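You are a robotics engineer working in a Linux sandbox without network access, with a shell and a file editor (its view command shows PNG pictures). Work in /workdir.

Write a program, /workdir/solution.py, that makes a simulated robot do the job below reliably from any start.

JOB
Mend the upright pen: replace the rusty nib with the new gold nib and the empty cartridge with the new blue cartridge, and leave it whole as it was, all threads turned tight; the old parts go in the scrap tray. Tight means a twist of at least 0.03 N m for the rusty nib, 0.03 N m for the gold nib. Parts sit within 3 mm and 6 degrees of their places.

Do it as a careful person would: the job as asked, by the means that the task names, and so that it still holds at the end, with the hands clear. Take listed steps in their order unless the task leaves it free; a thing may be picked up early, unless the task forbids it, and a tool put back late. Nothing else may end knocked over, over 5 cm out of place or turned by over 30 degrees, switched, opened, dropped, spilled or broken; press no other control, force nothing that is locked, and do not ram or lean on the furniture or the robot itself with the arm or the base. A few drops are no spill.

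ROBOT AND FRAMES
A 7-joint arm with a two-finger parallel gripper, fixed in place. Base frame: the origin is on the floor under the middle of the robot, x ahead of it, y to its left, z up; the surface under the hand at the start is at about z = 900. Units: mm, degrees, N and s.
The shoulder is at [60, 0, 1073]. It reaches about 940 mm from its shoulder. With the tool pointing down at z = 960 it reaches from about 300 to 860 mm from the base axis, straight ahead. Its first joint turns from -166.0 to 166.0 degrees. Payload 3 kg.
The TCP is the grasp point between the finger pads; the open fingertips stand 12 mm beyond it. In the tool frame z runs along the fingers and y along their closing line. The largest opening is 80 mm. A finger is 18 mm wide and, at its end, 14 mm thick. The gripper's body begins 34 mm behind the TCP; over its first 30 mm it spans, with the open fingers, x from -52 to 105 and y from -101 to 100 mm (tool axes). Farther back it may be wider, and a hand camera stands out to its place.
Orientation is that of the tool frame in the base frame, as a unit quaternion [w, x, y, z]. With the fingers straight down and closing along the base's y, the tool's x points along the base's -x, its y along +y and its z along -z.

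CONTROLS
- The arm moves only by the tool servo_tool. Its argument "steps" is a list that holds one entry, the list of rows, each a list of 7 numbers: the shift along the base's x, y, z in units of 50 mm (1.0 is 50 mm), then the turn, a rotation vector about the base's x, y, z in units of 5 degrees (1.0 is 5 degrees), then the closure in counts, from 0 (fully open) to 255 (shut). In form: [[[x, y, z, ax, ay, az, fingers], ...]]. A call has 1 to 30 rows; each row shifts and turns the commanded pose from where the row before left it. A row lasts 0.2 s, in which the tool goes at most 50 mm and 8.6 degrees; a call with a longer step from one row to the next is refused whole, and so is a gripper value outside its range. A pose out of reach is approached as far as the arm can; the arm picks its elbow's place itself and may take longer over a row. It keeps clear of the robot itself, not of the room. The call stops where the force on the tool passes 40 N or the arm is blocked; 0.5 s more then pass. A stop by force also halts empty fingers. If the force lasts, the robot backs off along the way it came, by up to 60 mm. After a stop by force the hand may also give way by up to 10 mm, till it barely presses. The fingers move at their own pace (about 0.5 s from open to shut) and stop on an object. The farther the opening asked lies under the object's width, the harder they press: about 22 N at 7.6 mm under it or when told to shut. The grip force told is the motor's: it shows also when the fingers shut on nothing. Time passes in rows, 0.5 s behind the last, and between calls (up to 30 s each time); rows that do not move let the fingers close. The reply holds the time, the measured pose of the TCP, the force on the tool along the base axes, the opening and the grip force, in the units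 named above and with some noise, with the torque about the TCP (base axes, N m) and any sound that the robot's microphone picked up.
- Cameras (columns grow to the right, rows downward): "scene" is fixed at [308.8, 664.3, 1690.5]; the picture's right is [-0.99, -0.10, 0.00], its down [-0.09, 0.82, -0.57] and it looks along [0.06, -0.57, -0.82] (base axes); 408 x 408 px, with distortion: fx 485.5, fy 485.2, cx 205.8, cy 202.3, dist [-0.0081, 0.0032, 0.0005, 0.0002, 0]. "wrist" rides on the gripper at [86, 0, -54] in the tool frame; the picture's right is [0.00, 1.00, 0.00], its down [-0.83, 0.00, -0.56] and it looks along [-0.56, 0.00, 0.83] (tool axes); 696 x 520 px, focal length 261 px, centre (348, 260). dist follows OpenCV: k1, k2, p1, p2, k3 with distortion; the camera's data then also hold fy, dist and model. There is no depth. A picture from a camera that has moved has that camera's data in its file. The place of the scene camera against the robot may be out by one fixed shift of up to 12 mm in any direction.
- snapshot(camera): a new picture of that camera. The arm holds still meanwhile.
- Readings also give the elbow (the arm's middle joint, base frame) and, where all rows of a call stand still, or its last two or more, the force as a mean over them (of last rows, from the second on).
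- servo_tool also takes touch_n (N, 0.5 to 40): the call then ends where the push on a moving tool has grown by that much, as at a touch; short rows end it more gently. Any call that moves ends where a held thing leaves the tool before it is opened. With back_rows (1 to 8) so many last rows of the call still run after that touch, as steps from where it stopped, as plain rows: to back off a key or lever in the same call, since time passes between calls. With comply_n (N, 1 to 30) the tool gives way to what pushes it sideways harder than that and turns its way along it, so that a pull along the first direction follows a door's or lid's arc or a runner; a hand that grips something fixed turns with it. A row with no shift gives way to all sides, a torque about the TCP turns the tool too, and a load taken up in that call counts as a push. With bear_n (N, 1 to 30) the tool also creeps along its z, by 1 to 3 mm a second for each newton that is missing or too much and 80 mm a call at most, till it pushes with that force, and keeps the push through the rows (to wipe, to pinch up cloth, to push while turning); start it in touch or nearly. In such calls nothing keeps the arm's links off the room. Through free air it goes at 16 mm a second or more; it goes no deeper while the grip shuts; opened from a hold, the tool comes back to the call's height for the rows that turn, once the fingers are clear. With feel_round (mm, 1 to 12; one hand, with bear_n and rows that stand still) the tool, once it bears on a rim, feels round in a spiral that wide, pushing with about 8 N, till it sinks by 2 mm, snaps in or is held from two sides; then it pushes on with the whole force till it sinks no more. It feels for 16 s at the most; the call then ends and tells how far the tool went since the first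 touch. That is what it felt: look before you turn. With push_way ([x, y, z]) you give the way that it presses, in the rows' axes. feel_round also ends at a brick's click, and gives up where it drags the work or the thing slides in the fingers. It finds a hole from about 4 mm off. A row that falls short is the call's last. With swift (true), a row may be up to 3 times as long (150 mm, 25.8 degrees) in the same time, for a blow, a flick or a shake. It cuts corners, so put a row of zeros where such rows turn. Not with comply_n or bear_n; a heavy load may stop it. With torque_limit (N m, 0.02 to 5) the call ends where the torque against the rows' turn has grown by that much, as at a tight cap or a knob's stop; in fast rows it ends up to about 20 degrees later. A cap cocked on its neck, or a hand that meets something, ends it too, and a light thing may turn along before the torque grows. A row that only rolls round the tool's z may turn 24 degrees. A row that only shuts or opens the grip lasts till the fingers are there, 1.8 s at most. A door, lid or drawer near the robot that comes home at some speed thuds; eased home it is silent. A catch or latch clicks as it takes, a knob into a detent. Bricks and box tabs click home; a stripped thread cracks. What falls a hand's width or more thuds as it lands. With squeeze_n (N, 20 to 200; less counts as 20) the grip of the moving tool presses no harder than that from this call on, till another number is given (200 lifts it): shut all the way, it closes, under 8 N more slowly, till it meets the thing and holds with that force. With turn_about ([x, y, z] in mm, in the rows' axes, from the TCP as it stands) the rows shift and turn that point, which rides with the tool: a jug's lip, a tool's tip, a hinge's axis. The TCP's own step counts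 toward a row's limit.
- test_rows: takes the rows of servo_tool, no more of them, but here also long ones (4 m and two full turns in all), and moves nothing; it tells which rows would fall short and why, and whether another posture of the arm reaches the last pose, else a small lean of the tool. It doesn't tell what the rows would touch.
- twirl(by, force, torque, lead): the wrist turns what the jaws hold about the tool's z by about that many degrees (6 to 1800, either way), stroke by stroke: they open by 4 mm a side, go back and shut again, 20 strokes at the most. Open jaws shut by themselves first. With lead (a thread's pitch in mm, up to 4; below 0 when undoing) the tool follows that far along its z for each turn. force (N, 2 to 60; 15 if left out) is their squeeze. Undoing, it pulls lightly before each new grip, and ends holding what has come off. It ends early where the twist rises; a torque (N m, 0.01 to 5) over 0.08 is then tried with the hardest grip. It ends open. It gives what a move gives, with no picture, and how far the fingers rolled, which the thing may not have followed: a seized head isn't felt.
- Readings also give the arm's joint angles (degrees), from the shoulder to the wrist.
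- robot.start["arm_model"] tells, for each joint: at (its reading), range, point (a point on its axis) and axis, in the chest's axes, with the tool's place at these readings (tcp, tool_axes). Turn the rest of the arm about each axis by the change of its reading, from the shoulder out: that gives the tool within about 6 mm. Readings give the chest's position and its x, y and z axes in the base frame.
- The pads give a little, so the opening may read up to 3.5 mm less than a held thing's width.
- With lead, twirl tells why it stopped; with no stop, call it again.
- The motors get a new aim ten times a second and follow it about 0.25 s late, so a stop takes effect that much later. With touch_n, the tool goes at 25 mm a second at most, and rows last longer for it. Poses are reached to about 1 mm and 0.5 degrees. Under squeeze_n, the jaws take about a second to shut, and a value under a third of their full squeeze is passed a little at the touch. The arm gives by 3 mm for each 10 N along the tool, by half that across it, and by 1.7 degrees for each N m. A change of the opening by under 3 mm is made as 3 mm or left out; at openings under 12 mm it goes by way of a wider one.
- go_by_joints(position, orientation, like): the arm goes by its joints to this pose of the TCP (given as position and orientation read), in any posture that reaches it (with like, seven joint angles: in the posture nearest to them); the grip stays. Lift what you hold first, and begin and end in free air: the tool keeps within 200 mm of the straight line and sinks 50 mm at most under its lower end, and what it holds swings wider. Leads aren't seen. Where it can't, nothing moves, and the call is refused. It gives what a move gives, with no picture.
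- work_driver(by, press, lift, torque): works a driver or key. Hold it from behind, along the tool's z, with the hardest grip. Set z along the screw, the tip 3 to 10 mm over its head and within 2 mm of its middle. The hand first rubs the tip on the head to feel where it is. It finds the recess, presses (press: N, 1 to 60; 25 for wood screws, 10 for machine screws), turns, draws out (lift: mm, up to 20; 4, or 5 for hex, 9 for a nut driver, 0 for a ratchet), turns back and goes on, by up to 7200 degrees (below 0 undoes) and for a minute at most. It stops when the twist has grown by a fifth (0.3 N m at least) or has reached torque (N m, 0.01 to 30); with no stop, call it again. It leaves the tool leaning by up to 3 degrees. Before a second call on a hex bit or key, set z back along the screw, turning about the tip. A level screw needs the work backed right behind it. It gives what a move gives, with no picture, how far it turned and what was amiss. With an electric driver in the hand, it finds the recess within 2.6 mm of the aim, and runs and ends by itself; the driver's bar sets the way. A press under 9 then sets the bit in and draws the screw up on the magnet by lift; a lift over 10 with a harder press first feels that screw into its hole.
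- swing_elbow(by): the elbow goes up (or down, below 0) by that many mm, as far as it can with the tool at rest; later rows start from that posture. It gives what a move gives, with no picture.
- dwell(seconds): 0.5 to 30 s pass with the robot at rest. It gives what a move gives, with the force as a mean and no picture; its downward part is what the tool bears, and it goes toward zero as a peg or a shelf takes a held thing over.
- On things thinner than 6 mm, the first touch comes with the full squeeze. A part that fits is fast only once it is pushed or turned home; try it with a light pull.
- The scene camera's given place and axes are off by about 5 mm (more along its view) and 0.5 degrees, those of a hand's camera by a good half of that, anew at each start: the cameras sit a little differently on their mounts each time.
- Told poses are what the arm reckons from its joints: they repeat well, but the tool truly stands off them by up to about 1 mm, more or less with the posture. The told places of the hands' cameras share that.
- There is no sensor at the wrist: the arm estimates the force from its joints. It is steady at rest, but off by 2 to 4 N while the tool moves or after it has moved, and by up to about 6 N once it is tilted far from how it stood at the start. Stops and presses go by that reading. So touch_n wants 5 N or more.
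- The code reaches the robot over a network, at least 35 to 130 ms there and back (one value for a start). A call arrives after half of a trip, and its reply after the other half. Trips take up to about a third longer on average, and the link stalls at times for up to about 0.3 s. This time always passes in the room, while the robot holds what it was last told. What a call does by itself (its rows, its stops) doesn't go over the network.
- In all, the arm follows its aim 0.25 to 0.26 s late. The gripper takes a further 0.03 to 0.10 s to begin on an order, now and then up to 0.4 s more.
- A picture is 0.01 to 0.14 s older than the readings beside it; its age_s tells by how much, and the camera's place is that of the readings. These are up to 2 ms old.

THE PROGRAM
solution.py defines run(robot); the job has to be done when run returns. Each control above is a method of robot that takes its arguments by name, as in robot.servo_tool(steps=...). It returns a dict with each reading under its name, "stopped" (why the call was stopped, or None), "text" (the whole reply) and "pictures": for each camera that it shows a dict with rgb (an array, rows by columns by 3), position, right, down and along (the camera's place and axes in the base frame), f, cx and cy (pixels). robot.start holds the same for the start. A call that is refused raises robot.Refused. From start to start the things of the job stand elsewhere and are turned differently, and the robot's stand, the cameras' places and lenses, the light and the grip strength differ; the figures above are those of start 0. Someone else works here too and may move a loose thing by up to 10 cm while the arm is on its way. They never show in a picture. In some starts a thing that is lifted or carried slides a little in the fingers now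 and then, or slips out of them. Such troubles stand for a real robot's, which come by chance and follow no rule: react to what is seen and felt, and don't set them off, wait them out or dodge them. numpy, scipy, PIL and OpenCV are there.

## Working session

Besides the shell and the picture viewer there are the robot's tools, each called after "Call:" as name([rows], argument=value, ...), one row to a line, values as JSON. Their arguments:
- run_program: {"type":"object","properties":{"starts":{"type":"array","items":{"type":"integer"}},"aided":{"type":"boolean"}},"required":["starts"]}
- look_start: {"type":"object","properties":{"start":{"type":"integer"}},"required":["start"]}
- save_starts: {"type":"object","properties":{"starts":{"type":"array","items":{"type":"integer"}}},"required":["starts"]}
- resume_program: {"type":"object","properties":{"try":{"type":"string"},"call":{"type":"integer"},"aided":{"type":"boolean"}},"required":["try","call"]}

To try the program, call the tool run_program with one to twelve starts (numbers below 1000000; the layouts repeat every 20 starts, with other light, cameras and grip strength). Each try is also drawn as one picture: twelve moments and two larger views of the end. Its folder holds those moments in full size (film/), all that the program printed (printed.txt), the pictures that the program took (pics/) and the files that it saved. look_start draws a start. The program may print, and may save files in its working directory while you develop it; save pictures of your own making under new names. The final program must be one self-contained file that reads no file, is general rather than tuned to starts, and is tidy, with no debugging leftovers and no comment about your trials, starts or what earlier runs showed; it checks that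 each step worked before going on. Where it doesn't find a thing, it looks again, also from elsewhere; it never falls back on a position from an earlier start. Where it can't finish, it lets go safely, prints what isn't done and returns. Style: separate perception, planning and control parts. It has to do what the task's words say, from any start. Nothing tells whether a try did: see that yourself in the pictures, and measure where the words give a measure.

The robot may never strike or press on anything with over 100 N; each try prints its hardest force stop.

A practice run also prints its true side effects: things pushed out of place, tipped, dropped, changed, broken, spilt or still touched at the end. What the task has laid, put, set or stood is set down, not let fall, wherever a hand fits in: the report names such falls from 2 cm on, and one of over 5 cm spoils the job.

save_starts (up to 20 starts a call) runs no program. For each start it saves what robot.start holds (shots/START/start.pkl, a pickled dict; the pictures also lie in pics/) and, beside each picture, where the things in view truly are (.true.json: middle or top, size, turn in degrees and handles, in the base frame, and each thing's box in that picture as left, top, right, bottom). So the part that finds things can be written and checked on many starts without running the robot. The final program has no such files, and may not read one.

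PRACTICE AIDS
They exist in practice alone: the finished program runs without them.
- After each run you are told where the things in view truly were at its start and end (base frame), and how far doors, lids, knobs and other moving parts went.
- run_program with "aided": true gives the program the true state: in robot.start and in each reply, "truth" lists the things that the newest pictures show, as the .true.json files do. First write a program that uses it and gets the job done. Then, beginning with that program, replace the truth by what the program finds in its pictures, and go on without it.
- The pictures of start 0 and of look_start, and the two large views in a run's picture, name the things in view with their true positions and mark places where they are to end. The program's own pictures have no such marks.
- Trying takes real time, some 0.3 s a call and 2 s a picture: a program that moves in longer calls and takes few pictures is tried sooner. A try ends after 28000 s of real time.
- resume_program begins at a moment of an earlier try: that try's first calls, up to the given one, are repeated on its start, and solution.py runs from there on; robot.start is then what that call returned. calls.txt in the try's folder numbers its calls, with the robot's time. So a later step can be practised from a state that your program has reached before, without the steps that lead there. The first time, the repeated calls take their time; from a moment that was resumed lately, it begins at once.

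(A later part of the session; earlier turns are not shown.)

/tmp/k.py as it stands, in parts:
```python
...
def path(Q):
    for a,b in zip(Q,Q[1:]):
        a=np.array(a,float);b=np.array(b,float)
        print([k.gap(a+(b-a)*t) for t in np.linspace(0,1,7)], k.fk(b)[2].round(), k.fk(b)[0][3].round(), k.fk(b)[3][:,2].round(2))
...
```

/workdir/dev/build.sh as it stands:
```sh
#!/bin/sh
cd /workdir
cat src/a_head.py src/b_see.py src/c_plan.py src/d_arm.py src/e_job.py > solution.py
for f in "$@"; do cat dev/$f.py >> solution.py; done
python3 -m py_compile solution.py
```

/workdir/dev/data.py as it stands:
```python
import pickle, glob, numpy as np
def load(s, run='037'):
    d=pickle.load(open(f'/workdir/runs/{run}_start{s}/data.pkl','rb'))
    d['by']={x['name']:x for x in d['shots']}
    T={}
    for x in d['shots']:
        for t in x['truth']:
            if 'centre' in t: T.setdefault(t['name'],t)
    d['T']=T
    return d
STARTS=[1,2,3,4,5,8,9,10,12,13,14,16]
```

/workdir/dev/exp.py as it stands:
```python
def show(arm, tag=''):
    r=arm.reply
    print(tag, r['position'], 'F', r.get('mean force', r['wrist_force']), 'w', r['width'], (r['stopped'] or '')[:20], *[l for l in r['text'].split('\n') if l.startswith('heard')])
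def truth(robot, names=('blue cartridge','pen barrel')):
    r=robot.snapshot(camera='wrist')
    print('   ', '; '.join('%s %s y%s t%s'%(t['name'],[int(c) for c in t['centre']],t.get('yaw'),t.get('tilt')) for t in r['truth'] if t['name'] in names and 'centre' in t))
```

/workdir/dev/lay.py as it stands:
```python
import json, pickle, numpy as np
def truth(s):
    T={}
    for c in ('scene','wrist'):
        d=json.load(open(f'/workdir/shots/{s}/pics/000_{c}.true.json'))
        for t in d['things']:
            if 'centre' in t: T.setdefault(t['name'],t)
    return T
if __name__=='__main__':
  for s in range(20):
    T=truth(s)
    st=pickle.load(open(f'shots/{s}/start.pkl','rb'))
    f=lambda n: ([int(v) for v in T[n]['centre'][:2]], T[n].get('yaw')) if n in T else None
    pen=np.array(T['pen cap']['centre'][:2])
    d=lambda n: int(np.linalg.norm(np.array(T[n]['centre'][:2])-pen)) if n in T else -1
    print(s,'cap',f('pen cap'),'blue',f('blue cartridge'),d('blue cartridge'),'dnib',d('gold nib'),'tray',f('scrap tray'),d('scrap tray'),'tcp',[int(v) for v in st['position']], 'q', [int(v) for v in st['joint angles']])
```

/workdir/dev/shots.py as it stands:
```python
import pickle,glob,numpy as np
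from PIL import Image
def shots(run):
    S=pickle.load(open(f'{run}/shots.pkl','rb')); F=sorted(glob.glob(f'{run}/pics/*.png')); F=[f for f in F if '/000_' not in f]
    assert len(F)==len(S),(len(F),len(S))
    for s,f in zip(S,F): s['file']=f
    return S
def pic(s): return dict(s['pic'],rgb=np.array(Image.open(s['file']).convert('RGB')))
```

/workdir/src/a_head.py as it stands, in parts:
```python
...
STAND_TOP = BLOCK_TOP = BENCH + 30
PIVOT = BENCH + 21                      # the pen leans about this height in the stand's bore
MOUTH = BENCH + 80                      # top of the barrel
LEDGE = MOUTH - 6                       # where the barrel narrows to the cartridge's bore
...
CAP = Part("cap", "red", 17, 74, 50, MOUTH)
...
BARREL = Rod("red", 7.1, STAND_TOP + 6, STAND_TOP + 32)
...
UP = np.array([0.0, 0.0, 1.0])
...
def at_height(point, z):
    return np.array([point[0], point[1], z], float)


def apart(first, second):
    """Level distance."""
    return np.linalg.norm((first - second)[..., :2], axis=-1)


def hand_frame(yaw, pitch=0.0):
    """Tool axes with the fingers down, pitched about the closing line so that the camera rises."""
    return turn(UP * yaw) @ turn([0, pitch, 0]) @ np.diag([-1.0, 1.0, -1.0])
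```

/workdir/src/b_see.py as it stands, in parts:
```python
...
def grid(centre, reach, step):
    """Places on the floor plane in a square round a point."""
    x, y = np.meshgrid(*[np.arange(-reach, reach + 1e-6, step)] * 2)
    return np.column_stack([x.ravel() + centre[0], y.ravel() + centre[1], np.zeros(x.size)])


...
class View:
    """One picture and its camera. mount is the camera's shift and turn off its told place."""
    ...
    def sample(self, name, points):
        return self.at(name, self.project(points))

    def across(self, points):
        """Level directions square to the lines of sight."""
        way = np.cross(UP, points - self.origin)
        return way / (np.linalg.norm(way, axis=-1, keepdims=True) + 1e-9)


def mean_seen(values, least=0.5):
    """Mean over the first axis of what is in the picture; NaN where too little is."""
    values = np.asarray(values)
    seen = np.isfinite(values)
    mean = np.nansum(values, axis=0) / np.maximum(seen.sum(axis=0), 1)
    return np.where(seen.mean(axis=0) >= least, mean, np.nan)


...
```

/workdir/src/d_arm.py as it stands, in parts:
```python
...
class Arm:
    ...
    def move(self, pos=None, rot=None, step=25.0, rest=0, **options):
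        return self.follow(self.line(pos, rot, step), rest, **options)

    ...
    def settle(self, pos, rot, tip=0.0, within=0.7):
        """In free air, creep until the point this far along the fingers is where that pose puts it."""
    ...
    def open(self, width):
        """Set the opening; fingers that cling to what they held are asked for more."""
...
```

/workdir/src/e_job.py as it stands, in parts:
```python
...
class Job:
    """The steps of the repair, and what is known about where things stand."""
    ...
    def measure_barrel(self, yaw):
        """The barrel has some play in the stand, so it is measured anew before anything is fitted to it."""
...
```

Call:
resume_program(try="052_start1018", call=36, aided=true)

```text
start 1018: the program ran to its end; ended at 234 s after 124 calls; force stops 0; side effects: pen cap is still touched; picture: runs/054_start1018/film.png
truly, at the start (base frame, mm): blue cartridge middle [383.0, 484.0, 941.0], turned -86.0 degrees; gold nib middle [380.0, 529.0, 957.0], turned -86.0 degrees; pen cap middle [369.0, 310.0, 1017.0], turned -90.0 degrees; scrap tray top [370.0, 160.0, 904.0], turned -90.0 degrees; pen barrel middle [370.0, 310.0, 943.0], turned -90.0 degrees; scrap tray middle [370.0, 160.0, 909.0], turned -90.0 degrees; spares block middle [383.0, 484.0, 915.0], turned -86.0 degrees; blank jotter middle [550.0, 395.0, 903.0], turned -94.0 degrees; hot foil press ram middle [755.0, 180.0, 1086.0], slid to -0.0 (shut 0.0, open 36.0); hot foil press lever middle [743.0, 73.0, 1222.0], turned to -0.0 degrees (shut 0.0, open 65.0); blank jotter middle [550.0, 15.0, 903.0], turned -91.0 degrees; blank jotter middle [550.0, 500.0, 903.0], turned -87.0 degrees
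truly, at the end (base frame, mm): blue cartridge middle [377.0, 489.0, 941.0], turned -93.0 degrees; gold nib middle [379.0, 534.0, 957.0], turned -93.0 degrees; pen cap middle [375.0, 442.0, 968.0], turned 7.0 degrees; rusty nib middle [370.0, 310.0, 1008.0], turned -90.0 degrees; scrap tray top [370.0, 160.0, 904.0], turned -90.0 degrees; spares block middle [377.0, 489.0, 915.0], turned -93.0 degrees; pen barrel middle [370.0, 310.0, 943.0], turned -90.0 degrees; blank jotter middle [550.0, 500.0, 903.0], turned -87.0 degrees; blank jotter middle [550.0, 395.0, 903.0], turned -94.0 degrees; maker bench drawer one middle [397.0, 285.0, 750.0], slid to 0.0 (shut 0.0, open 331.0); scrap tray middle [370.0, 160.0, 909.0], turned -90.0 degrees; hot foil press power switch middle [770.0, 370.0, 986.0], turned to -45.0 degrees (shut -45.0, open 45.0); maker bench drawer two middle [397.0, 285.0, 604.0], slid to 0.0 (shut 0.0, open 331.0)
truly, parts that move: hot foil press ram slides from 0 (shut) to 36 (open) mm: -0 at the start, -0 to -0 on the way, -0 at the end; hot foil press lever turns from 0 (shut) to 65 (open) degrees: -0 at the start, -0 to -0 on the way, -0 at the end; maker bench drawer one slides from 0 (shut) to 331 (open) mm: 0 at the start, 0 to 0 on the way, 0 at the end; hot foil press power switch turns from -45 (shut) to 45 (open) degrees: -45 at the start, -45 to -45 on the way, -45 at the end; maker bench drawer two slides from 0 (shut) to 331 (open) mm: 0 at the start, 0 to 0 on the way, 0 at the end; hot foil press table slides from 0 (shut) to 130 (open) mm: 0 at the start, 0 to 0 on the way, 0 at the end
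 444.1   0. ] 0.59375
(0, 2) [375.7, 447.3, 980.3] F [3.3, -0.7, -0.4] w 16.2 stopped in row 5: th
   foot [ 2.900e+00 -2.000e-01  9.313e+02]
  slid [371.0, 448.1, 979.8] F [2.25, 0.16, 1.21] w 16.2 
    pen cap [373, 446, 968] y7.0 t13; spares block [379, 487, 915] y-90.0 t0
  upright [380.6, 445.5, 979.8] F [-1.34, 2.61, 0.7] w 16.2 
  down [380.6, 445.3, 979.7] F [-1.2, 1.4, -1.0] w 16.2 stopped in row 3: th
    pen cap [379, 444, 967] y7.0 t0; spares block [378, 488, 915] y-91.0 t0
   hole [382.9 441.8   0. ] 0.53125
(0, -2) [377.7, 442.9, 979.5] F [0.2, 0.7, 0.3] w 16.2 stopped in row 5: th
   foot [  2.7  -1.3 930.6]
  slid [372.8, 444.3, 978.6] F [1.4, 1.67, 2.18] w 16.2 
    pen cap [374, 442, 966] y7.0 t12; spares block [378, 488, 915] y-91.0 t0
  upright [383.0, 441.6, 979.8] F [0.27, 2.02, 2.58] w 16.2 
  down [383.1, 441.3, 979.8] F [-0.6, 0.6, -1.0] w 16.2 stopped in row 4: th
    pen cap [382, 440, 967] y7.0 t0; spares block [378, 488, 915] y-91.0 t0
   hole [379.8 446.2   0. ] 0.5625
(2, 2) [370.0, 446.8, 979.2] F [-0.1, 2.4, 0.4] w 16.2 stopped in row 5: th
   foot [ 2.700e+00 -8.000e-01  9.303e+02]
  slid [364.9, 447.8, 977.4] F [1.18, 3.1, -1.4] w 16.2 
    pen cap [367, 446, 965] y7.0 t12; spares block [377, 489, 915] y-93.0 t0
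  upright [375.7, 444.6, 977.8] F [1.25, 2.04, -2.12] w 16.2 
  down [375.5, 444.8, 968.0] F [1.9, 3.1, -0.3] w 16.2 stopped in row 8: th
    pen cap [375, 444, 955] y7.0 t1; spares block [377, 489, 915] y-93.0 t0
   hole [379.4 443.1   0. ] 0.46875
(-2.5, -2) [374.6, 446.6, 979.6] F [2.1, 2.6, -0.1] w 16.2 stopped in row 5: th
   foot [  2.7  -1.2 930.7]
  slid [370.0, 447.6, 979.2] F [0.99, 1.89, 1.06] w 16.2 
    pen cap [372, 446, 967] y8.0 t12; spares block [376, 489, 915] y-94.0 t0
  upright [380.3, 445.0, 979.8] F [1.75, -0.12, 3.22] w 16.2 
  down [380.2, 444.9, 979.8] F [2.0, 1.5, 0.1] w 16.2 stopped in row 4: th
    pen cap [379, 444, 967] y7.0 t1; spares block [376, 489, 915] y-93.0 t0
   hole [376.2 448.2   0. ] 0.59375
(0, 0) [370.0, 449.3, 981.8] F [0.5, 1.7, -1.6] w 16.2 stopped in row 3: th
   foot [  3.4  -2.2 932.8]
  slid [363.8, 449.1, 981.1] F [1.78, 1.05, -2.12] w 16.2 
    pen cap [365, 446, 969] y8.0 t12; spares block [377, 489, 915] y-93.0 t0
  upright [374.1, 446.6, 980.9] F [0.98, 0.43, -1.85] w 16.2 
  down [374.1, 446.9, 979.7] F [2.0, 0.5, -2.2] w 16.2 stopped in row 4: th
    pen cap [372, 444, 967] y7.0 t2; spares block [377, 489, 915] y-93.0 t0
   hole [377.3 447.9   0. ] 0.484375
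```

```bash
cd /workdir && cat runs/054_start1018/printed.txt | cut -c1-200
```

```text
(0, 0) [380.0, 440.9, 978.6] F [1.1, 2.8, 1.5] w 16.2 stopped in row 6: th
   foot [ 2.800e+00 -9.000e-01  9.297e+02]
  slid [375.3, 441.4, 977.0] F [2.67, 1.66, -1.4] w 16.2 
    pen cap [377, 440, 965] y7.0 t12; spares block [382, 484, 915] y-88.0 t0
  upright [385.5, 439.5, 977.1] F [-0.46, 0.68, -1.39] w 16.2 
  down [385.1, 438.6, 967.7] F [2.3, 2.0, -0.8] w 16.2 stopped in row 8: th
    pen cap [384, 438, 955] y7.0 t0; spares block [382, 484, 915] y-88.0 t0
   hole [386.4 442.6   0. ] 0.59375
(2, 0) [379.4, 442.8, 979.2] F [0.6, 0.3, -0.6] w 16.2 stopped in row 5: th
   foot [  3.4  -1.  930.3]
  slid [374.7, 443.6, 978.2] F [1.43, 2.42, -0.02] w 16.2 
    pen cap [376, 442, 966] y8.0 t12; spares block [382, 485, 915] y-88.0 t0
  upright [385.2, 440.6, 977.8] F [0.08, 1.01, -1.61] w 16.2 
  down [385.1, 440.3, 967.7] F [2.0, 1.6, -0.1] w 16.2 stopped in row 8: th
    pen cap [384, 439, 955] y7.0 t0; spares block [382, 485, 915] y-88.0 t0
   hole [386.  443.9   0. ] 0.59375
(-2, 0) [379.6, 447.8, 980.2] F [1.8, 1.2, 0.1] w 16.2 stopped in row 5: th
   foot [ 2.700e+00 -8.000e-01  9.312e+02]
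  slid [374.8, 449.7, 980.2] F [1.89, 0.51, 3.26] w 16.2 
    pen cap [376, 448, 968] y7.0 t12; spares block [381, 486, 915] y-88.0 t0
  upright [384.8, 446.9, 979.7] F [0.71, 2.97, 0.98] w 16.2 
  down [384.8, 446.6, 979.7] F [0.3, 1.9, -1.2] w 16.2 stopped in row 3: th
    pen cap [384, 445, 967] y7.0 t0; spares block [381, 486, 915] y-88.0 t0
   hole [384.4 444.1   0. ] 0.59375
(0, 2) [375.7, 447.3, 980.3] F [3.3, -0.7, -0.4] w 16.2 stopped in row 5: th
   foot [ 2.900e+00 -2.000e-01  9.313e+02]
  slid [371.0, 448.1, 979.8] F [2.25, 0.16, 1.21] w 16.2 
    pen cap [373, 446, 968] y7.0 t13; spares block [379, 487, 915] y-90.0 t0
  upright [380.6, 445.5, 979.8] F [-1.34, 2.61, 0.7] w 16.2 
  down [380.6, 445.3, 979.7] F [-1.2, 1.4, -1.0] w 16.2 stopped in row 3: th
    pen cap [379, 444, 967] y7.0 t0; spares block [378, 488, 915] y-91.0 t0
   hole [382.9 441.8   0. ] 0.53125
(0, -2) [377.7, 442.9, 979.5] F [0.2, 0.7, 0.3] w 16.2 stopped in row 5: th
   foot [  2.7  -1.3 930.6]
  slid [372.8, 444.3, 978.6] F [1.4, 1.67, 2.18] w 16.2 
    pen cap [374, 442, 966] y7.0 t12; spares block [378, 488, 915] y-91.0 t0
  upright [383.0, 441.6, 979.8] F [0.27, 2.02, 2.58] w 16.2 
  down [383.1, 441.3, 979.8] F [-0.6, 0.6, -1.0] w 16.2 stopped in row 4: th
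    pen cap [382, 440, 967] y7.0 t0; spares block [378, 488, 915] y-91.0 t0
   hole [379.8 446.2   0. ] 0.5625
(2, 2) [370.0, 446.8, 979.2] F [-0.1, 2.4, 0.4] w 16.2 stopped in row 5: th
   foot [ 2.700e+00 -8.000e-01  9.303e+02]
  slid [364.9, 447.8, 977.4] F [1.18, 3.1, -1.4] w 16.2 
    pen cap [367, 446, 965] y7.0 t12; spares block [377, 489, 915] y-93.0 t0
  upright [375.7, 444.6, 977.8] F [1.25, 2.04, -2.12] w 16.2 
  down [375.5, 444.8, 968.0] F [1.9, 3.1, -0.3] w 16.2 stopped in row 8: th
    pen cap [375, 444, 955] y7.0 t1; spares block [377, 489, 915] y-93.0 t0
   hole [379.4 443.1   0. ] 0.46875
(-2.5, -2) [374.6, 446.6, 979.6] F [2.1, 2.6, -0.1] w 16.2 stopped in row 5: th
   foot [  2.7  -1.2 930.7]
  slid [370.0, 447.6, 979.2] F [0.99, 1.89, 1.06] w 16.2 
    pen cap [372, 446, 967] y8.0 t12; spares block [376, 489, 915] y-94.0 t0
  upright [380.3, 445.0, 979.8] F [1.75, -0.12, 3.22] w 16.2 
  down [380.2, 444.9, 979.8] F [2.0, 1.5, 0.1] w 16.2 stopped in row 4: th
    pen cap [379, 444, 967] y7.0 t1; spares block [376, 489, 915] y-93.0 t0
   hole [376.2 448.2   0. ] 0.59375
(0, 0) [370.0, 449.3, 981.8] F [0.5, 1.7, -1.6] w 16.2 stopped in row 3: th
   foot [  3.4  -2.2 932.8]
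  slid [363.8, 449.1, 981.1] F [1.78, 1.05, -2.12] w 16.2 
    pen cap [365, 446, 969] y8.0 t12; spares block [377, 489, 915] y-93.0 t0
  upright [374.1, 446.6, 980.9] F [0.98, 0.43, -1.85] w 16.2 
  down [374.1, 446.9, 979.7] F [2.0, 0.5, -2.2] w 16.2 stopped in row 4: th
    pen cap [372, 444, 967] y7.0 t2; spares block [377, 489, 915] y-93.0 t0
   hole [377.3 447.9   0. ] 0.484375
```

```bash
cd /workdir && awk '/^> put_cap_on/,/^> XX/' runs/052_start1013/trace.txt | awk '/#331/,/XXX/' | cut -c1-170;  cat > dev/e4.py <<'EOF'
def run(robot):
    job=Job(robot); arm=job.arm; arm.closure=255; job.held=CAP; job.hang=50; job.pen_top=1040
    pen=np.array([369.1,210.1,0]); yaw=-19.84; rot=hand_frame(yaw); N=('pen cap','gold nib')
    arm.move(at_height(pen,1098),rot)
    for x,y,f in [(0,0,7),(0,0,14),(0,0,22),(2,0,7),(-2,0,7),(0,2,7),(0,-2,7),(3.5,0,7),(-3.5,0,7),(0,3.5,7),(0,-3.5,7)]:
        aim=pen+rot[:,0]*x+rot[:,1]*y
        arm.settle(at_height(aim,1096),rot,50,within=.45)
        arm.move(at_height(arm.aim_pos,1041),step=2,touch_n=f); show(arm,(x,y,f))
        truth(robot,N)
        arm.move(at_height(arm.aim_pos,1096),step=8)
        truth(robot,N)
EOF
dev/build.sh exp e4
```

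```text
    #331 servo t 581.7 [366.8, 210.7, 1051.0] F [2.1, -0.2, -0.4] w 16.1 stopped in row 5: the force on the tool changed by as much a
    #332 servo t 582.5 [367.0, 210.8, 1055.3] F [2.7, 1.5, -2.1] w 16.1
    #333 servo t 583.6 [368.9, 210.0, 1054.9] F [1.3, 1.8, -1.8] w 16.1
    #334 servo t 584.6 [370.7, 210.1, 1054.7] F [1.6, 1.1, -0.4] w 16.1
    #335 servo t 585.6 [371.3, 209.2, 1054.3] F [0.3, 1.9, -0.6] w 16.1
    #336 servo t 587.2 [371.5, 209.4, 1045.8] F [0.7, -1.1, 0.1] w 16.1
  > push_down 1030.00 26
    #337 servo t 592.0 [372.1, 210.2, 1030.3] F [1.7, -0.3, 2.2] w 16.1 heard: snap stopped in row 20: the force on the tool changed by as much 
  > release cap
    #338 servo t 593.0 [371.3, 209.5, 1030.5] F [2.46, 0.73, 0.53] w 31.2
  > press_home cap 980.50
    #339 servo t 594.2 [368.3, 209.8, 1085.2] F [2.0, 0.8, -1.7] w 31.2
    #340 servo t 595.9 [368.3, 209.7, 1084.9] F [1.88, 0.36, -1.13] w 0.0
    #341 servo t 596.9 [369.1, 210.4, 1079.8] F [2.2, -1.4, 2.7] w 0.0
    #342 servo t 597.9 [369.9, 209.3, 1077.8] F [1.7, 0.3, 1.9] w 0.0
    #343 servo t 599.0 [369.1, 210.2, 1077.9] F [2.1, 0.6, 1.5] w 0.0
    #344 servo t 600.0 [369.0, 210.3, 1076.9] F [1.3, 1.2, 1.9] w 0.0
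    > push_down 1066.30 22
      #345 servo t 603.8 [369.5, 210.3, 1066.5] F [2.9, -1.9, 1.5] w 0.0 stopped in row 16: the force on the tool changed by as much 
    #346 servo t 604.6 [368.2, 210.2, 1077.1] F [0.6, -0.2, -2.3] w 0.0
> stand_clear
  #347 servo t 606.0 [367.7, 209.6, 1152.3] F [2.3, 0.9, -0.5] w 0.0
```

Call:
resume_program(try="052_start1013", call=295, aided=true)

```text
start 1013: the program ran to its end; ended at 643 s after 78 calls; force stops 0; side effects: pen cap is still touched; picture: runs/055_start1013/film.png
truly, at the start (base frame, mm): blue cartridge middle [270.0, 225.0, 941.0], turned -87.0 degrees; gold nib middle [268.0, 270.0, 957.0], turned -87.0 degrees; pen cap middle [369.0, 210.0, 1017.0], turned -90.0 degrees; scrap tray top [370.0, 60.0, 904.0], turned -90.0 degrees; spares block middle [271.0, 225.0, 915.0], turned -87.0 degrees; pen barrel middle [370.0, 210.0, 943.0], turned -90.0 degrees
truly, at the end (base frame, mm): gold nib middle [370.0, 211.0, 1008.0], turned 162.0 degrees; pen cap middle [367.0, 207.0, 1083.0], turned -87.0 degrees; rusty nib middle [373.0, 86.0, 910.0], turned 54.0 degrees; empty cartridge middle [373.0, 36.0, 908.0], turned -143.0 degrees; scrap tray top [370.0, 61.0, 904.0], turned -90.0 degrees; pen barrel middle [370.0, 211.0, 943.0], turned -117.0 degrees; spares block middle [270.0, 224.0, 915.0], turned -86.0 degrees; scrap tray middle [370.0, 61.0, 909.0], turned -90.0 degrees; blank jotter middle [550.0, 295.0, 903.0], turned -94.0 degrees; blank jotter middle [550.0, 400.0, 903.0], turned -87.0 degrees; blank jotter middle [550.0, -85.0, 903.0], turned -91.0 degrees; hot foil press ram middle [755.0, 80.0, 1086.0], slid to -0.0 (shut 0.0, open 36.0); hot foil press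 power switch middle [770.0, 270.0, 986.0], turned to -45.0 degrees (shut -45.0, open 45.0); hot foil press die middle [755.0, 80.0, 969.0], slid to -0.0 (shut 0.0, open 18.0); hot foil press table middle [748.0, 80.0, 921.0], slid to 0.0 (shut 0.0, open 130.0)
truly, parts that move: maker bench drawer one slides from 0 (shut) to 331 (open) mm: 0 at the start, 0 to 0 on the way, 0 at the end; hot foil press power switch turns from -45 (shut) to 45 (open) degrees: -45 at the start, -45 to -45 on the way, -45 at the end; hot foil press die slides from 0 (shut) to 18 (open) mm: -0 at the start, -0 to -0 on the way, -0 at the end; hot foil press table slides from 0 (shut) to 130 (open) mm: 0 at the start, 0 to 0 on the way, 0 at the end; maker bench drawer two slides from 0 (shut) to 331 (open) mm: 0 at the start, 0 to 0 on the way, 0 at the end; hot foil press ram slides from 0 (shut) to 36 (open) mm: -0 at the start, -0 to -0 on the way, -0 at the end
0, 7) [369.0, 210.2, 1039.9] F [1.8, 0.1, 2.5] w 16.1 
    gold nib [370, 210, 1008] y162.0 t0; pen cap [369, 210, 1027] y-87.0 t1
    gold nib [370, 211, 1008] y162.0 t0; pen cap [369, 209, 1082] y-87.0 t1
(0, 0, 14) [369.3, 210.5, 1039.6] F [3.4, -1.2, -1.0] w 16.1 
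    gold nib [370, 210, 1008] y162.0 t0; pen cap [369, 210, 1027] y-87.0 t1
    gold nib [370, 211, 1008] y162.0 t0; pen cap [369, 210, 1081] y-87.0 t1
(0, 0, 22) [369.5, 210.5, 1039.9] F [2.4, -1.3, 1.5] w 16.1 
    gold nib [370, 211, 1008] y162.0 t0; pen cap [369, 210, 1027] y-87.0 t1
    gold nib [370, 211, 1008] y162.0 t0; pen cap [369, 210, 1082] y-87.0 t1
(2, 0, 7) [368.0, 211.2, 1066.9] F [1.9, 1.1, 3.0] w 16.1 stopped in row 17: t
    gold nib [370, 211, 1008] y162.0 t0; pen cap [368, 211, 1054] y-87.0 t1
    gold nib [370, 211, 1008] y162.0 t0; pen cap [367, 210, 1083] y-87.0 t1
(-2, 0, 7) [370.7, 209.0, 1067.1] F [1.2, 1.4, 2.0] w 16.1 stopped in row 17: t
    gold nib [370, 211, 1008] y162.0 t0; pen cap [371, 209, 1054] y-87.0 t1
    gold nib [370, 211, 1008] y162.0 t0; pen cap [370, 209, 1083] y-87.0 t1
(0, 2, 7) [370.0, 212.6, 1067.0] F [3.5, 1.1, 3.3] w 16.1 stopped in row 17: t
    gold nib [370, 211, 1008] y162.0 t0; pen cap [370, 212, 1054] y-87.0 t1
    gold nib [370, 211, 1008] y162.0 t0; pen cap [370, 212, 1082] y-87.0 t1
(0, -2, 7) [368.8, 209.2, 1066.6] F [-0.7, -1.0, -0.7] w 16.1 stopped in row 17: t
    gold nib [370, 211, 1008] y162.0 t0; pen cap [368, 209, 1054] y-87.0 t1
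    gold nib [370, 211, 1008] y162.0 t0; pen cap [368, 208, 1083] y-87.0 t1
(3.5, 0, 7) [366.3, 211.2, 1067.3] F [1.8, -0.9, -1.8] w 16.1 stopped in row 17: t
    gold nib [370, 211, 1008] y162.0 t0; pen cap [366, 211, 1054] y-87.0 t1
    gold nib [370, 211, 1008] y162.0 t0; pen cap [366, 211, 1083] y-87.0 t1
(-3.5, 0, 7) [372.1, 209.2, 1067.0] F [3.3, 0.2, 1.6] w 16.1 stopped in row 18: t
    gold nib [371, 211, 1008] y162.0 t0; pen cap [372, 209, 1054] y-87.0 t1
    gold nib [370, 211, 1008] y162.0 t0; pen cap [372, 209, 1083] y-87.0 t1
(0, 3.5, 7) [370.2, 213.6, 1067.4] F [1.9, 0.1, 1.1] w 16.1 stopped in row 17: t
    gold nib [370, 211, 1008] y162.0 t0; pen cap [370, 213, 1054] y-87.0 t1
    gold nib [370, 211, 1008] y162.0 t0; pen cap [370, 213, 1083] y-87.0 t1
(0, -3.5, 7) [367.6, 207.4, 1067.3] F [2.6, -2.5, 2.3] w 16.1 stopped in row 16: t
    gold nib [370, 210, 1008] y162.0 t1; pen cap [367, 207, 1054] y-87.0 t1
    gold nib [370, 211, 1008] y162.0 t0; pen cap [367, 207, 1083] y-87.0 t1
```

```bash
cd /workdir && cat runs/055_start1013/printed.txt | cut -c1-200
```

```text
(0, 0, 7) [369.0, 210.2, 1039.9] F [1.8, 0.1, 2.5] w 16.1 
    gold nib [370, 210, 1008] y162.0 t0; pen cap [369, 210, 1027] y-87.0 t1
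    gold nib [370, 211, 1008] y162.0 t0; pen cap [369, 209, 1082] y-87.0 t1
(0, 0, 14) [369.3, 210.5, 1039.6] F [3.4, -1.2, -1.0] w 16.1 
    gold nib [370, 210, 1008] y162.0 t0; pen cap [369, 210, 1027] y-87.0 t1
    gold nib [370, 211, 1008] y162.0 t0; pen cap [369, 210, 1081] y-87.0 t1
(0, 0, 22) [369.5, 210.5, 1039.9] F [2.4, -1.3, 1.5] w 16.1 
    gold nib [370, 211, 1008] y162.0 t0; pen cap [369, 210, 1027] y-87.0 t1
    gold nib [370, 211, 1008] y162.0 t0; pen cap [369, 210, 1082] y-87.0 t1
(2, 0, 7) [368.0, 211.2, 1066.9] F [1.9, 1.1, 3.0] w 16.1 stopped in row 17: t
    gold nib [370, 211, 1008] y162.0 t0; pen cap [368, 211, 1054] y-87.0 t1
    gold nib [370, 211, 1008] y162.0 t0; pen cap [367, 210, 1083] y-87.0 t1
(-2, 0, 7) [370.7, 209.0, 1067.1] F [1.2, 1.4, 2.0] w 16.1 stopped in row 17: t
    gold nib [370, 211, 1008] y162.0 t0; pen cap [371, 209, 1054] y-87.0 t1
    gold nib [370, 211, 1008] y162.0 t0; pen cap [370, 209, 1083] y-87.0 t1
(0, 2, 7) [370.0, 212.6, 1067.0] F [3.5, 1.1, 3.3] w 16.1 stopped in row 17: t
    gold nib [370, 211, 1008] y162.0 t0; pen cap [370, 212, 1054] y-87.0 t1
    gold nib [370, 211, 1008] y162.0 t0; pen cap [370, 212, 1082] y-87.0 t1
(0, -2, 7) [368.8, 209.2, 1066.6] F [-0.7, -1.0, -0.7] w 16.1 stopped in row 17: t
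    gold nib [370, 211, 1008] y162.0 t0; pen cap [368, 209, 1054] y-87.0 t1
    gold nib [370, 211, 1008] y162.0 t0; pen cap [368, 208, 1083] y-87.0 t1
(3.5, 0, 7) [366.3, 211.2, 1067.3] F [1.8, -0.9, -1.8] w 16.1 stopped in row 17: t
    gold nib [370, 211, 1008] y162.0 t0; pen cap [366, 211, 1054] y-87.0 t1
    gold nib [370, 211, 1008] y162.0 t0; pen cap [366, 211, 1083] y-87.0 t1
(-3.5, 0, 7) [372.1, 209.2, 1067.0] F [3.3, 0.2, 1.6] w 16.1 stopped in row 18: t
    gold nib [371, 211, 1008] y162.0 t0; pen cap [372, 209, 1054] y-87.0 t1
    gold nib [370, 211, 1008] y162.0 t0; pen cap [372, 209, 1083] y-87.0 t1
(0, 3.5, 7) [370.2, 213.6, 1067.4] F [1.9, 0.1, 1.1] w 16.1 stopped in row 17: t
    gold nib [370, 211, 1008] y162.0 t0; pen cap [370, 213, 1054] y-87.0 t1
    gold nib [370, 211, 1008] y162.0 t0; pen cap [370, 213, 1083] y-87.0 t1
(0, -3.5, 7) [367.6, 207.4, 1067.3] F [2.6, -2.5, 2.3] w 16.1 stopped in row 16: t
    gold nib [370, 210, 1008] y162.0 t1; pen cap [367, 207, 1054] y-87.0 t1
    gold nib [370, 211, 1008] y162.0 t0; pen cap [367, 207, 1083] y-87.0 t1
```

```bash
cd /workdir && cat > /tmp/v.py <<'EOF'
import sys; sys.path.insert(0,'dev')
from shots import *
from PIL import Image, ImageDraw
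# v.py out scale x0,y0,x1,y1 cols run:n ...
out,sc,crop,cols=sys.argv[1],float(sys.argv[2]),tuple(map(int,sys.argv[3].split(','))),int(sys.argv[4])
ims=[]
for a in sys.argv[5:]:
    r,ns=a.split(':')
    S={s['n']:s for s in shots('runs/'+r)}
    for n in ns.split(','):
        im=Image.open(S[int(n)]['file']).convert('RGB').crop(crop); im=im.resize((int(im.width*sc),int(im.height*sc)),Image.BICUBIC)
        ImageDraw.Draw(im).text((2,2),r[-4:]+':'+n,fill=(255,255,0)); ims.append(im)
w,h=ims[0].size; W=Image.new('RGB',(w*cols,h*((len(ims)+cols-1)//cols)))
for i,im in enumerate(ims): W.paste(im,(i%cols*w,i//cols*h))
W.save(out)
EOF
cp /tmp/v.py dev/v.py; grep -n "snap " runs/052_start1019/trace.txt | tail -6 | cut -c1-60;  python3 dev/v.py /tmp/a.png 2.6 288,170,408,370 4 052_start1019:313,315 052_start1006:287,289 052_start1013:294,296 052_start1003:293,295
```

```text
462:    #302 snap [383.8, 440.6, 1068.5] 
469:      #304 snap [383.8, 440.5, 1068.5] 
471:      #306 snap [383.8, 440.3, 1068.7] 
485:    #313 snap [369.1, 310.5, 1115.3] pen cap [370, 310, 
487:    #315 snap [369.2, 310.3, 1115.4] pen cap [370, 310, 
546:    #371 servo t 605.6 [371.1, 311.0, 1029.6] F [-0.6, -
```

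View /tmp/a.png

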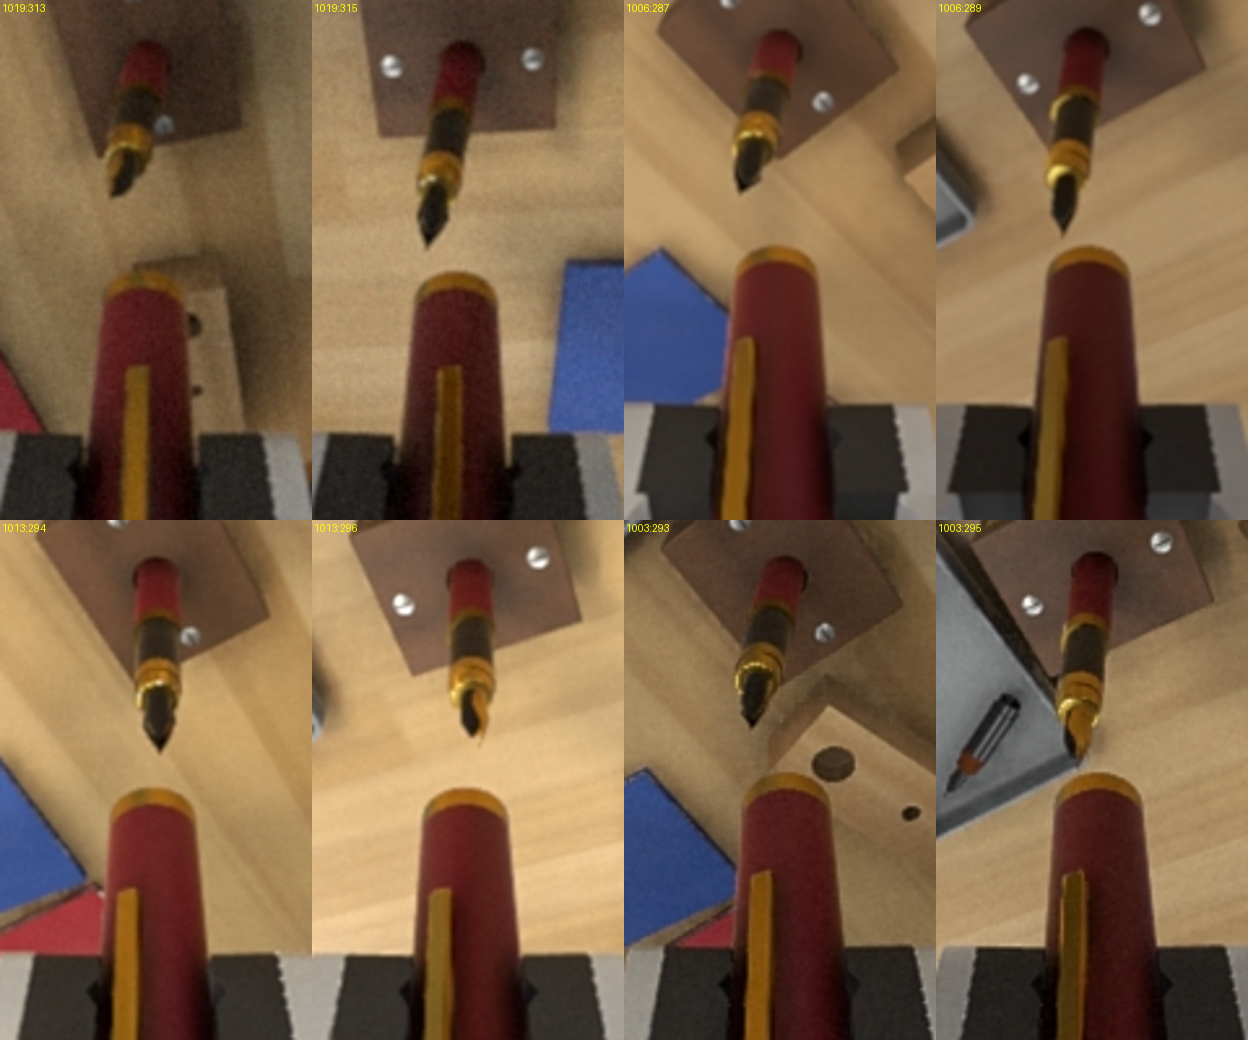

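```bash
cd /workdir && awk '/^> take_cap_off/,/> push_down/' runs/052_start1014/trace.txt | cut -c1-190; python3 dev/sumry.py 052 | cut -c1-250
```

```text
> take_cap_off
  < choose_yaw 15.79
  > pull_off cap 15.79 11 7.50 [14]
    > grip cap [220.0, 516.3, 1030.0] 15.79
      #53 servo t 109.7 [101.2, 493.2, 1082.2] F [-0.65, -0.61, 1.79] w 31.2
      #54 servo t 112.1 [219.5, 517.8, 1076.6] F [0.0, -0.2, 1.0] w 31.2
      #55 servo t 114.7 [219.0, 517.3, 1029.8] F [-0.2, -0.7, 1.5] w 31.2
      #56 servo t 115.8 [219.9, 516.9, 1030.9] F [0.7, -0.4, 1.7] w 31.2
      #57 servo t 117.4 [219.9, 516.9, 1030.9] F [0.72, -0.44, 1.69] w 16.4
    < grip True
    > lean 11 4 7.50
      #58 servo t 119.0 [218.0, 523.5, 1030.9] F [-1.16, -2.9, 4.35] w 16.4
      #59 servo t 120.2 [218.4, 523.9, 1030.8] F [0.26, -7.25, 5.81] w 16.4
      #60 servo t 121.4 [218.5, 524.2, 1030.8] F [-0.45, -11.07, 6.4] w 16.4
      #61 servo t 122.6 [218.3, 524.6, 1030.9] F [0.46, -14.16, 6.29] w 16.4
    < lean 6.25
      #62 snap [218.3, 524.6, 1030.9] pen cap [217, 522, 1017] y-46.0 t5; pen barrel [219, 518, 943] y-46.0 t4
    < band 972.50
    #63 servo t 124.2 [216.7, 528.5, 1044.2] F [0.6, -3.3, 0.5] w 16.0 heard: pop
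      #64 snap [216.7, 528.5, 1044.2] pen cap [216, 526, 1027] y-52.0 t6; rusty nib [217, 524, 1008] y-45.0 t6; pen barrel [219, 518, 943] y-45.0 t6
    < band 972.25
    > straighten
      #65 servo t 125.9 [219.4, 517.4, 1044.1] F [-0.3, -0.1, 1.0] w 16.0
  > lift cap
    #66 servo t 127.7 [219.1, 516.9, 1115.4] F [0.0, 0.1, -0.7] w 16.0
  > measure_seat cap
    < choose_yaw 67.35
    #67 servo t 130.0 [120.2, 450.8, 1115.4] F [-0.25, -1.07, 0.1] w 16.0
    #68 snap [120.2, 450.8, 1115.4] pen cap [119, 451, 1098] y-80.0 t1; rusty nib [219, 516, 1008] y-47.0 t0; pen barrel [219, 516, 943] y-47.0 t0; HELD cap x1.3 y-0.0 slid4.4 t1
    #69 servo t 133.5 [120.5, 450.6, 1115.0] F [-0.18, -0.33, 0.67] w 16.0
    #70 snap [120.5, 450.6, 1115.0] pen cap [120, 449, 1098] y0.0 t1; HELD cap x1.7 y-0.1 slid4.0 t1
    < fit_rods [[[120.4, 450.2, 0.0]],1.00]
  < measure_seat [[120.4, 450.2, 0.0],67.35,[V,V]]
  > lower_into [120.4, 450.2, 0.0] 67.35 930.00 924.00
    #71 servo t 136.1 [120.0, 450.8, 988.8] F [0.66, 0.07, 0.44] w 16.0
    #72 servo t 137.1 [119.9, 450.9, 987.5] F [0.9, 1.2, 0.9] w 16.0
    #73 servo t 138.2 [121.0, 450.4, 987.5] F [0.6, 1.0, 0.3] w 16.0
    #74 servo t 139.2 [120.5, 449.4, 988.8] F [0.9, 0.2, 1.5] w 16.0
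    #75 servo t 140.2 [119.7, 450.0, 987.6] F [0.3, 0.4, 0.8] w 16.0
    #76 servo t 141.2 [120.2, 450.2, 987.5] F [1.0, -0.1, 0.5] w 16.0
    #77 servo t 144.1 [120.4, 449.7, 972.1] F [-0.4, -0.4, 2.0] w 16.0 stopped in row 10: the force on the tool changed by as much 
  > push_down 968.00 6
start1003 | The pen is mended. | strokes 5 pulls 1 1 hops [1, 0, 0, 3] cartF 1.79 tw 45 45 2! turn 1080 odd [('rusty nib', -3.8, 1.6, 2)] refind 0 trays 0 ['pop', 'snap']
start1006 | Stopped: the cap does not go in. Not done: putting the cap on. | strokes 5 pulls 1 1 hops [0, 0, 0, 11] cartF 3.99 tw 45 45 45 21! 2! turn 1079 odd [] refind 0 trays 0 ['pop']
start1009 | The pen is mended. | strokes 5 pulls 1 1 hops [0, 0, 1, 1] cartF -1.61 tw 45 45 45 45 8! turn 1074 odd [] refind 0 trays 0 ['pop', 'snap']
start1010 | The pen is mended. | strokes 5 pulls 1 1 hops [0, 0, 0, 0] cartF -0.69 tw 45 34! 2! turn 1081 odd [] refind 0 trays 0 ['pop', 'snap']
start1011 | The pen is mended. | strokes 5 pulls 1 1 hops [0, 0, 0, 0] cartF 3.39 tw 45 45 2! turn 1081 odd [('rusty nib', 1.4, -0.1, 4)] refind 0 trays 0 ['pop', 'snap']
start1012 | The pen is mended. | strokes 5 pulls 1 1 hops [0, 0, 0, 0] cartF 1.9 tw 45 34! 45 14! turn 1080 odd [] refind 0 trays 0 ['pop', 'snap']
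start1013 | The pen is mended. | strokes 5 pulls 1 1 hops [0, 0, 1, 7] cartF 0.01 tw 45 34! 2! turn 1083 odd [] refind 0 trays 0 ['pop', 'snap']
start1014 | The pen is mended. | strokes 5 pulls 1 1 hops [1, 0, 1, 0] cartF 4.23 tw 45 45 2! turn 1083 odd [('cap', 1.3, 4.4, 1), ('cap', 1.7, 4.0, 1)] refind 0 trays 0 ['pop', 'snap']
start1015 | The pen is mended. | strokes 5 pulls 1 1 hops [10, 0, 0, 0] cartF 6.78 tw 45 45 45 2! turn 1078 odd [] refind 0 trays 0 ['pop', 'snap']
start1017 | The pen is mended. | strokes 5 pulls 1 1 hops [0, 0, 0, 0] cartF 9.1 tw 45 45 2! turn 1092 odd [] refind 0 trays 0 ['pop', 'snap']
start1018 | Stopped: the cap does not go in. Not done: taking the cap off, scrappi | strokes 0 pulls 1 0 hops [11] cartF None tw  turn  odd [] refind 0 trays -2 ['pop']
start1019 | The pen is mended. | strokes 5 pulls 1 1 hops [3, 0, 0, 8] cartF 0.31 tw 45 45 45 45 45 2! turn 1081 odd [] refind 0 trays 0 ['pop', 'snap']
```

```bash
cd /workdir && cat > /tmp/l.py <<'EOF'
import sys; sys.path.insert(0,'dev')
from shots import *
args=[]
for r in ('052_start1019','052_start1013','052_start1010'):
    S=shots('runs/'+r); ns=[]
    for h in ('rusty nib','empty cartridge','blue cartridge','gold nib'):
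        ns.append([s['n'] for s in S if s['held']==h][-1])
    args.append(r+':'+','.join(map(str,ns)))
print(' '.join(args))
EOF
python3 dev/v.py /tmp/a.png 1.6 288,170,408,500 6 $(python3 /tmp/l.py)
```

```text
(no output)
```

View /tmp/a.png

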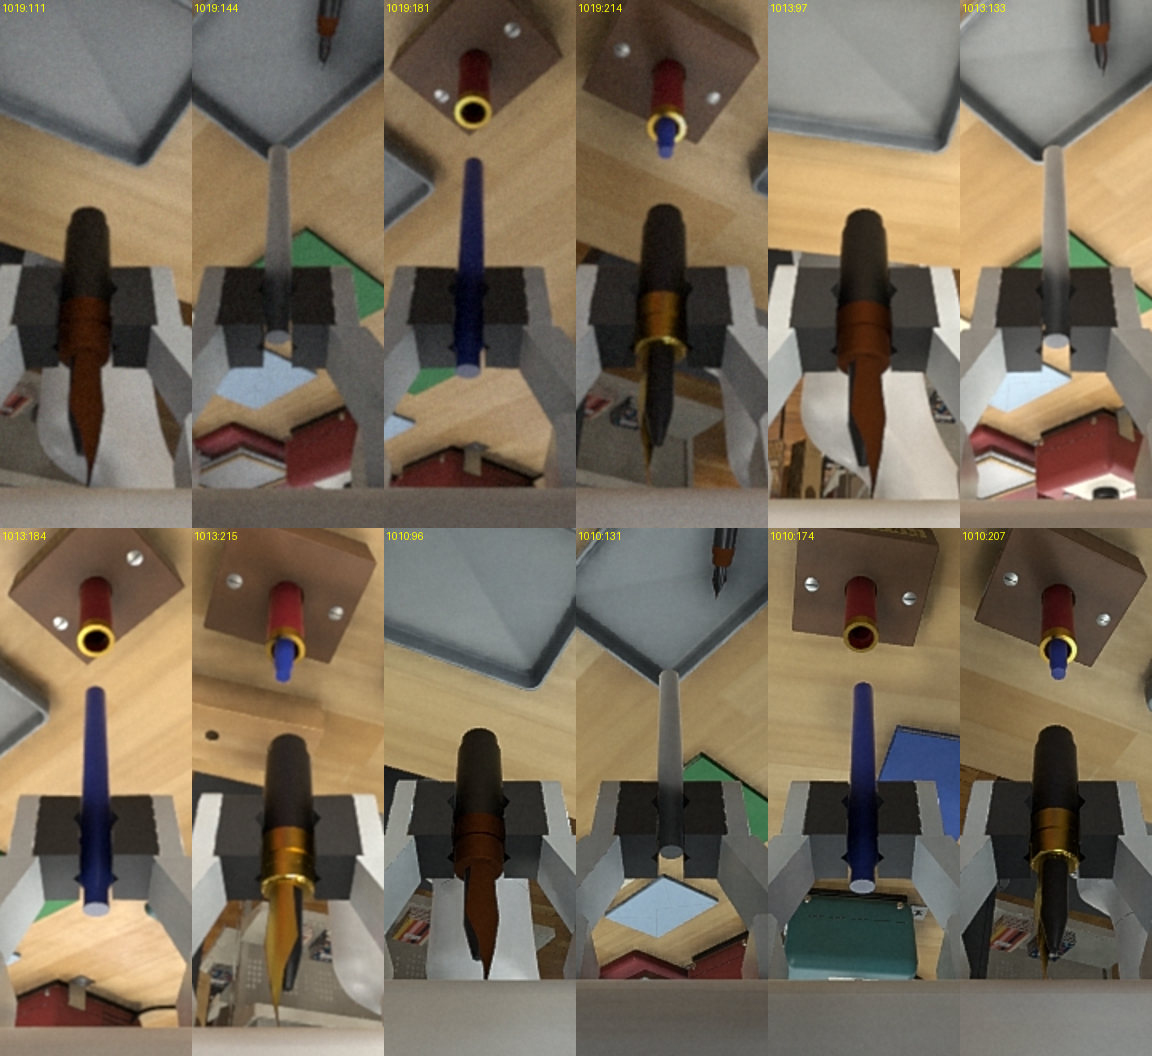

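```bash
cd /workdir && cat dev/src.py; cat >> src/b_see.py <<'EOF'


def spot_lean(views, socket):
    """How far the barrel's mouth stands off the place where it would be if the barrel were upright."""
    offsets = grid((0, 0), 8, 0.25)
    heights = np.linspace(STAND_TOP + 10, LEDGE - 4, 8)[:, None, None]
    axis = at_height(socket, 0) + UP * heights + offsets * (heights - PIVOT) / (MOUTH - PIVOT)
    scores = [mean_seen(view.sample("red", axis + view.across(axis) * side * (BARREL.radius - 1.5))
                        - view.sample("red", axis + view.across(axis) * side * (BARREL.radius + 1.5)))
              for view in views for side in (-1, 1)]
    return offsets[np.nan_to_num(mean_seen(scores)).argmax()]
EOF
cat > /tmp/t.py <<'EOF'
import sys,re,glob; sys.path.insert(0,'dev')
from shots import *
from src import *
for r in sorted(glob.glob('runs/052_*')):
    T=open(r+'/trace.txt').read(); S={s['n']:s for s in shots(r)}
    sock=np.array(eval(re.search(r'< fit_rods \[\[(\[.*?\])',T).group(1))); out=[]
    for m in re.finditer(r'> measure_barrel.*?< fit_rods \[\[(\[.*?\])\],(\S+?)\]',T,re.S):
        ns=[int(n) for n in re.findall(r'#(\d+) snap',m.group(0))]
        V=[View(pic(S[n]),S[n]['mount']) for n in ns]; l=spot_lean(V,sock)
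        t={x['name']:x for x in S[ns[-1]]['truth'] if 'centre' in x}.get('pen barrel',{})
        out.append('%.1f/t%s/%.1f/%s'%(np.linalg.norm(l),t.get('tilt'),apart(np.array(eval(m.group(1))),sock),m.group(2)[1:]) + (str(l[:2]) if np.linalg.norm(l)>2 else ''))
    print(r[-4:],' '.join(out))
EOF
python3 /tmp/t.py
```

```text
import sys,os,pickle,time; sys.path.insert(0,'/workdir/dev')
from data import *
from lay import truth
for f in ('a_head','b_see'): exec(compile(open(f'/workdir/src/{f}.py').read(),f,'exec'))
ALL=sorted(map(int,os.listdir('/workdir/shots')))
1003 1.5/t0/0.9/.91 0.9/t0/0.5/.91 4.8/t5/2.7/.86[3.25 3.5 ] 1.1/t0/0.6/.89 0.5/t0/0.1/.82 1.6/t0/0.5/.84 1.3/t0/0.3/.00 5.7/t5/2.9/.77[ 2.25 -5.25]
1006 1.3/t0/0.6/.91 2.2/t0/0.9/.95[-1.75 -1.25] 2.7/t3/1.4/.86[1.5  2.25] 1.1/t0/0.5/.95 1.1/t0/0.5/.89 0.6/t0/0.3/.95 1.2/t0/0.4/.95 5.5/t5/1.6/.57[ 0.25 -5.5 ]
1009 2.5/t0/1.0/.93[ 0.25 -2.5 ] 1.5/t0/0.6/.95 2.2/t0/1.1/.95[ 0.   -2.25] 1.3/t0/0.6/.91 1.5/t0/0.6/.93 0.6/t0/0.4/.93 1.1/t0/0.2/.95 4.6/t4/2.4/.77[ 3.5 -3. ]
1010 1.6/t0/1.0/.95 0.2/t0/0.2/.91 4.1/t5/2.1/.80[2.5  3.25] 0.9/t0/0.7/.88 1.8/t0/0.7/.89 1.5/t0/0.5/.91 0.6/t0/0.6/.93 0.8/t0/0.6/.88
1011 0.9/t0/0.7/.95 1.0/t0/0.2/.95 4.6/t5/2.7/.82[3.5 3. ] 0.8/t0/0.4/.91 0.8/t0/0.4/.93 0.7/t0/0.5/.91 0.9/t0/0.7/.93 0.9/t0/0.6/.89
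1012 2.5/t0/0.9/.89[-0.5 -2.5] 1.9/t0/0.6/.91 3.8/t5/2.2/.79[-1.5  3.5] 2.1/t0/0.9/.00[ 0.75 -2.  ] 2.0/t1/0.7/.91 2.7/t1/0.9/.86[ 1.  -2.5] 1.3/t0/0.6/.89 1.0/t0/0.6/.95 1.2/t0/0.5/.79
1013 1.3/t0/0.8/.91 0.0/t0/0.3/.95 4.3/t5/2.4/.80[2.75 3.25] 0.9/t0/0.7/.95 0.5/t0/0.4/.95 0.6/t0/0.4/.93 1.2/t0/0.5/.91 0.8/t0/0.7/.95 1.6/t0/0.7/.86
1014 2.1/t0/1.0/.86[-0.5 -2. ] 0.4/t0/0.4/.93 4.3/t5/2.4/.84[-0.5   4.25] 1.6/t0/0.9/.91 1.0/t0/0.4/.95 1.0/t0/0.6/.86 0.8/t0/0.2/.86 0.8/t0/0.5/.88 1.1/t0/0.4/.82
1015 0.8/t0/0.5/.96 1.1/t0/0.7/.95 2.4/t3/1.5/.86[-0.75  2.25] 0.9/t0/0.2/.91 0.2/t0/0.3/.89 0.8/t0/0.2/.95 1.3/t0/0.1/.96 0.4/t0/0.5/.80
1017 1.3/t0/0.7/.91 0.5/t0/0.1/.91 4.5/t5/2.5/.82[2.75 3.5 ] 1.3/t0/0.4/.89 0.8/t0/0.4/.86 0.8/t0/0.1/.86 1.5/t0/0.5/.96 1.0/t0/0.9/.88
1018 
1019 1.6/t0/0.8/.80 1.6/t0/0.8/.89 2.5/t3/1.3/.88[2.  1.5] 0.8/t0/0.4/.91 1.5/t0/0.5/.91 0.5/t0/0.2/.95 1.2/t0/0.1/.86 4.9/t4/2.0/.55[ 1.25 -4.75]
```

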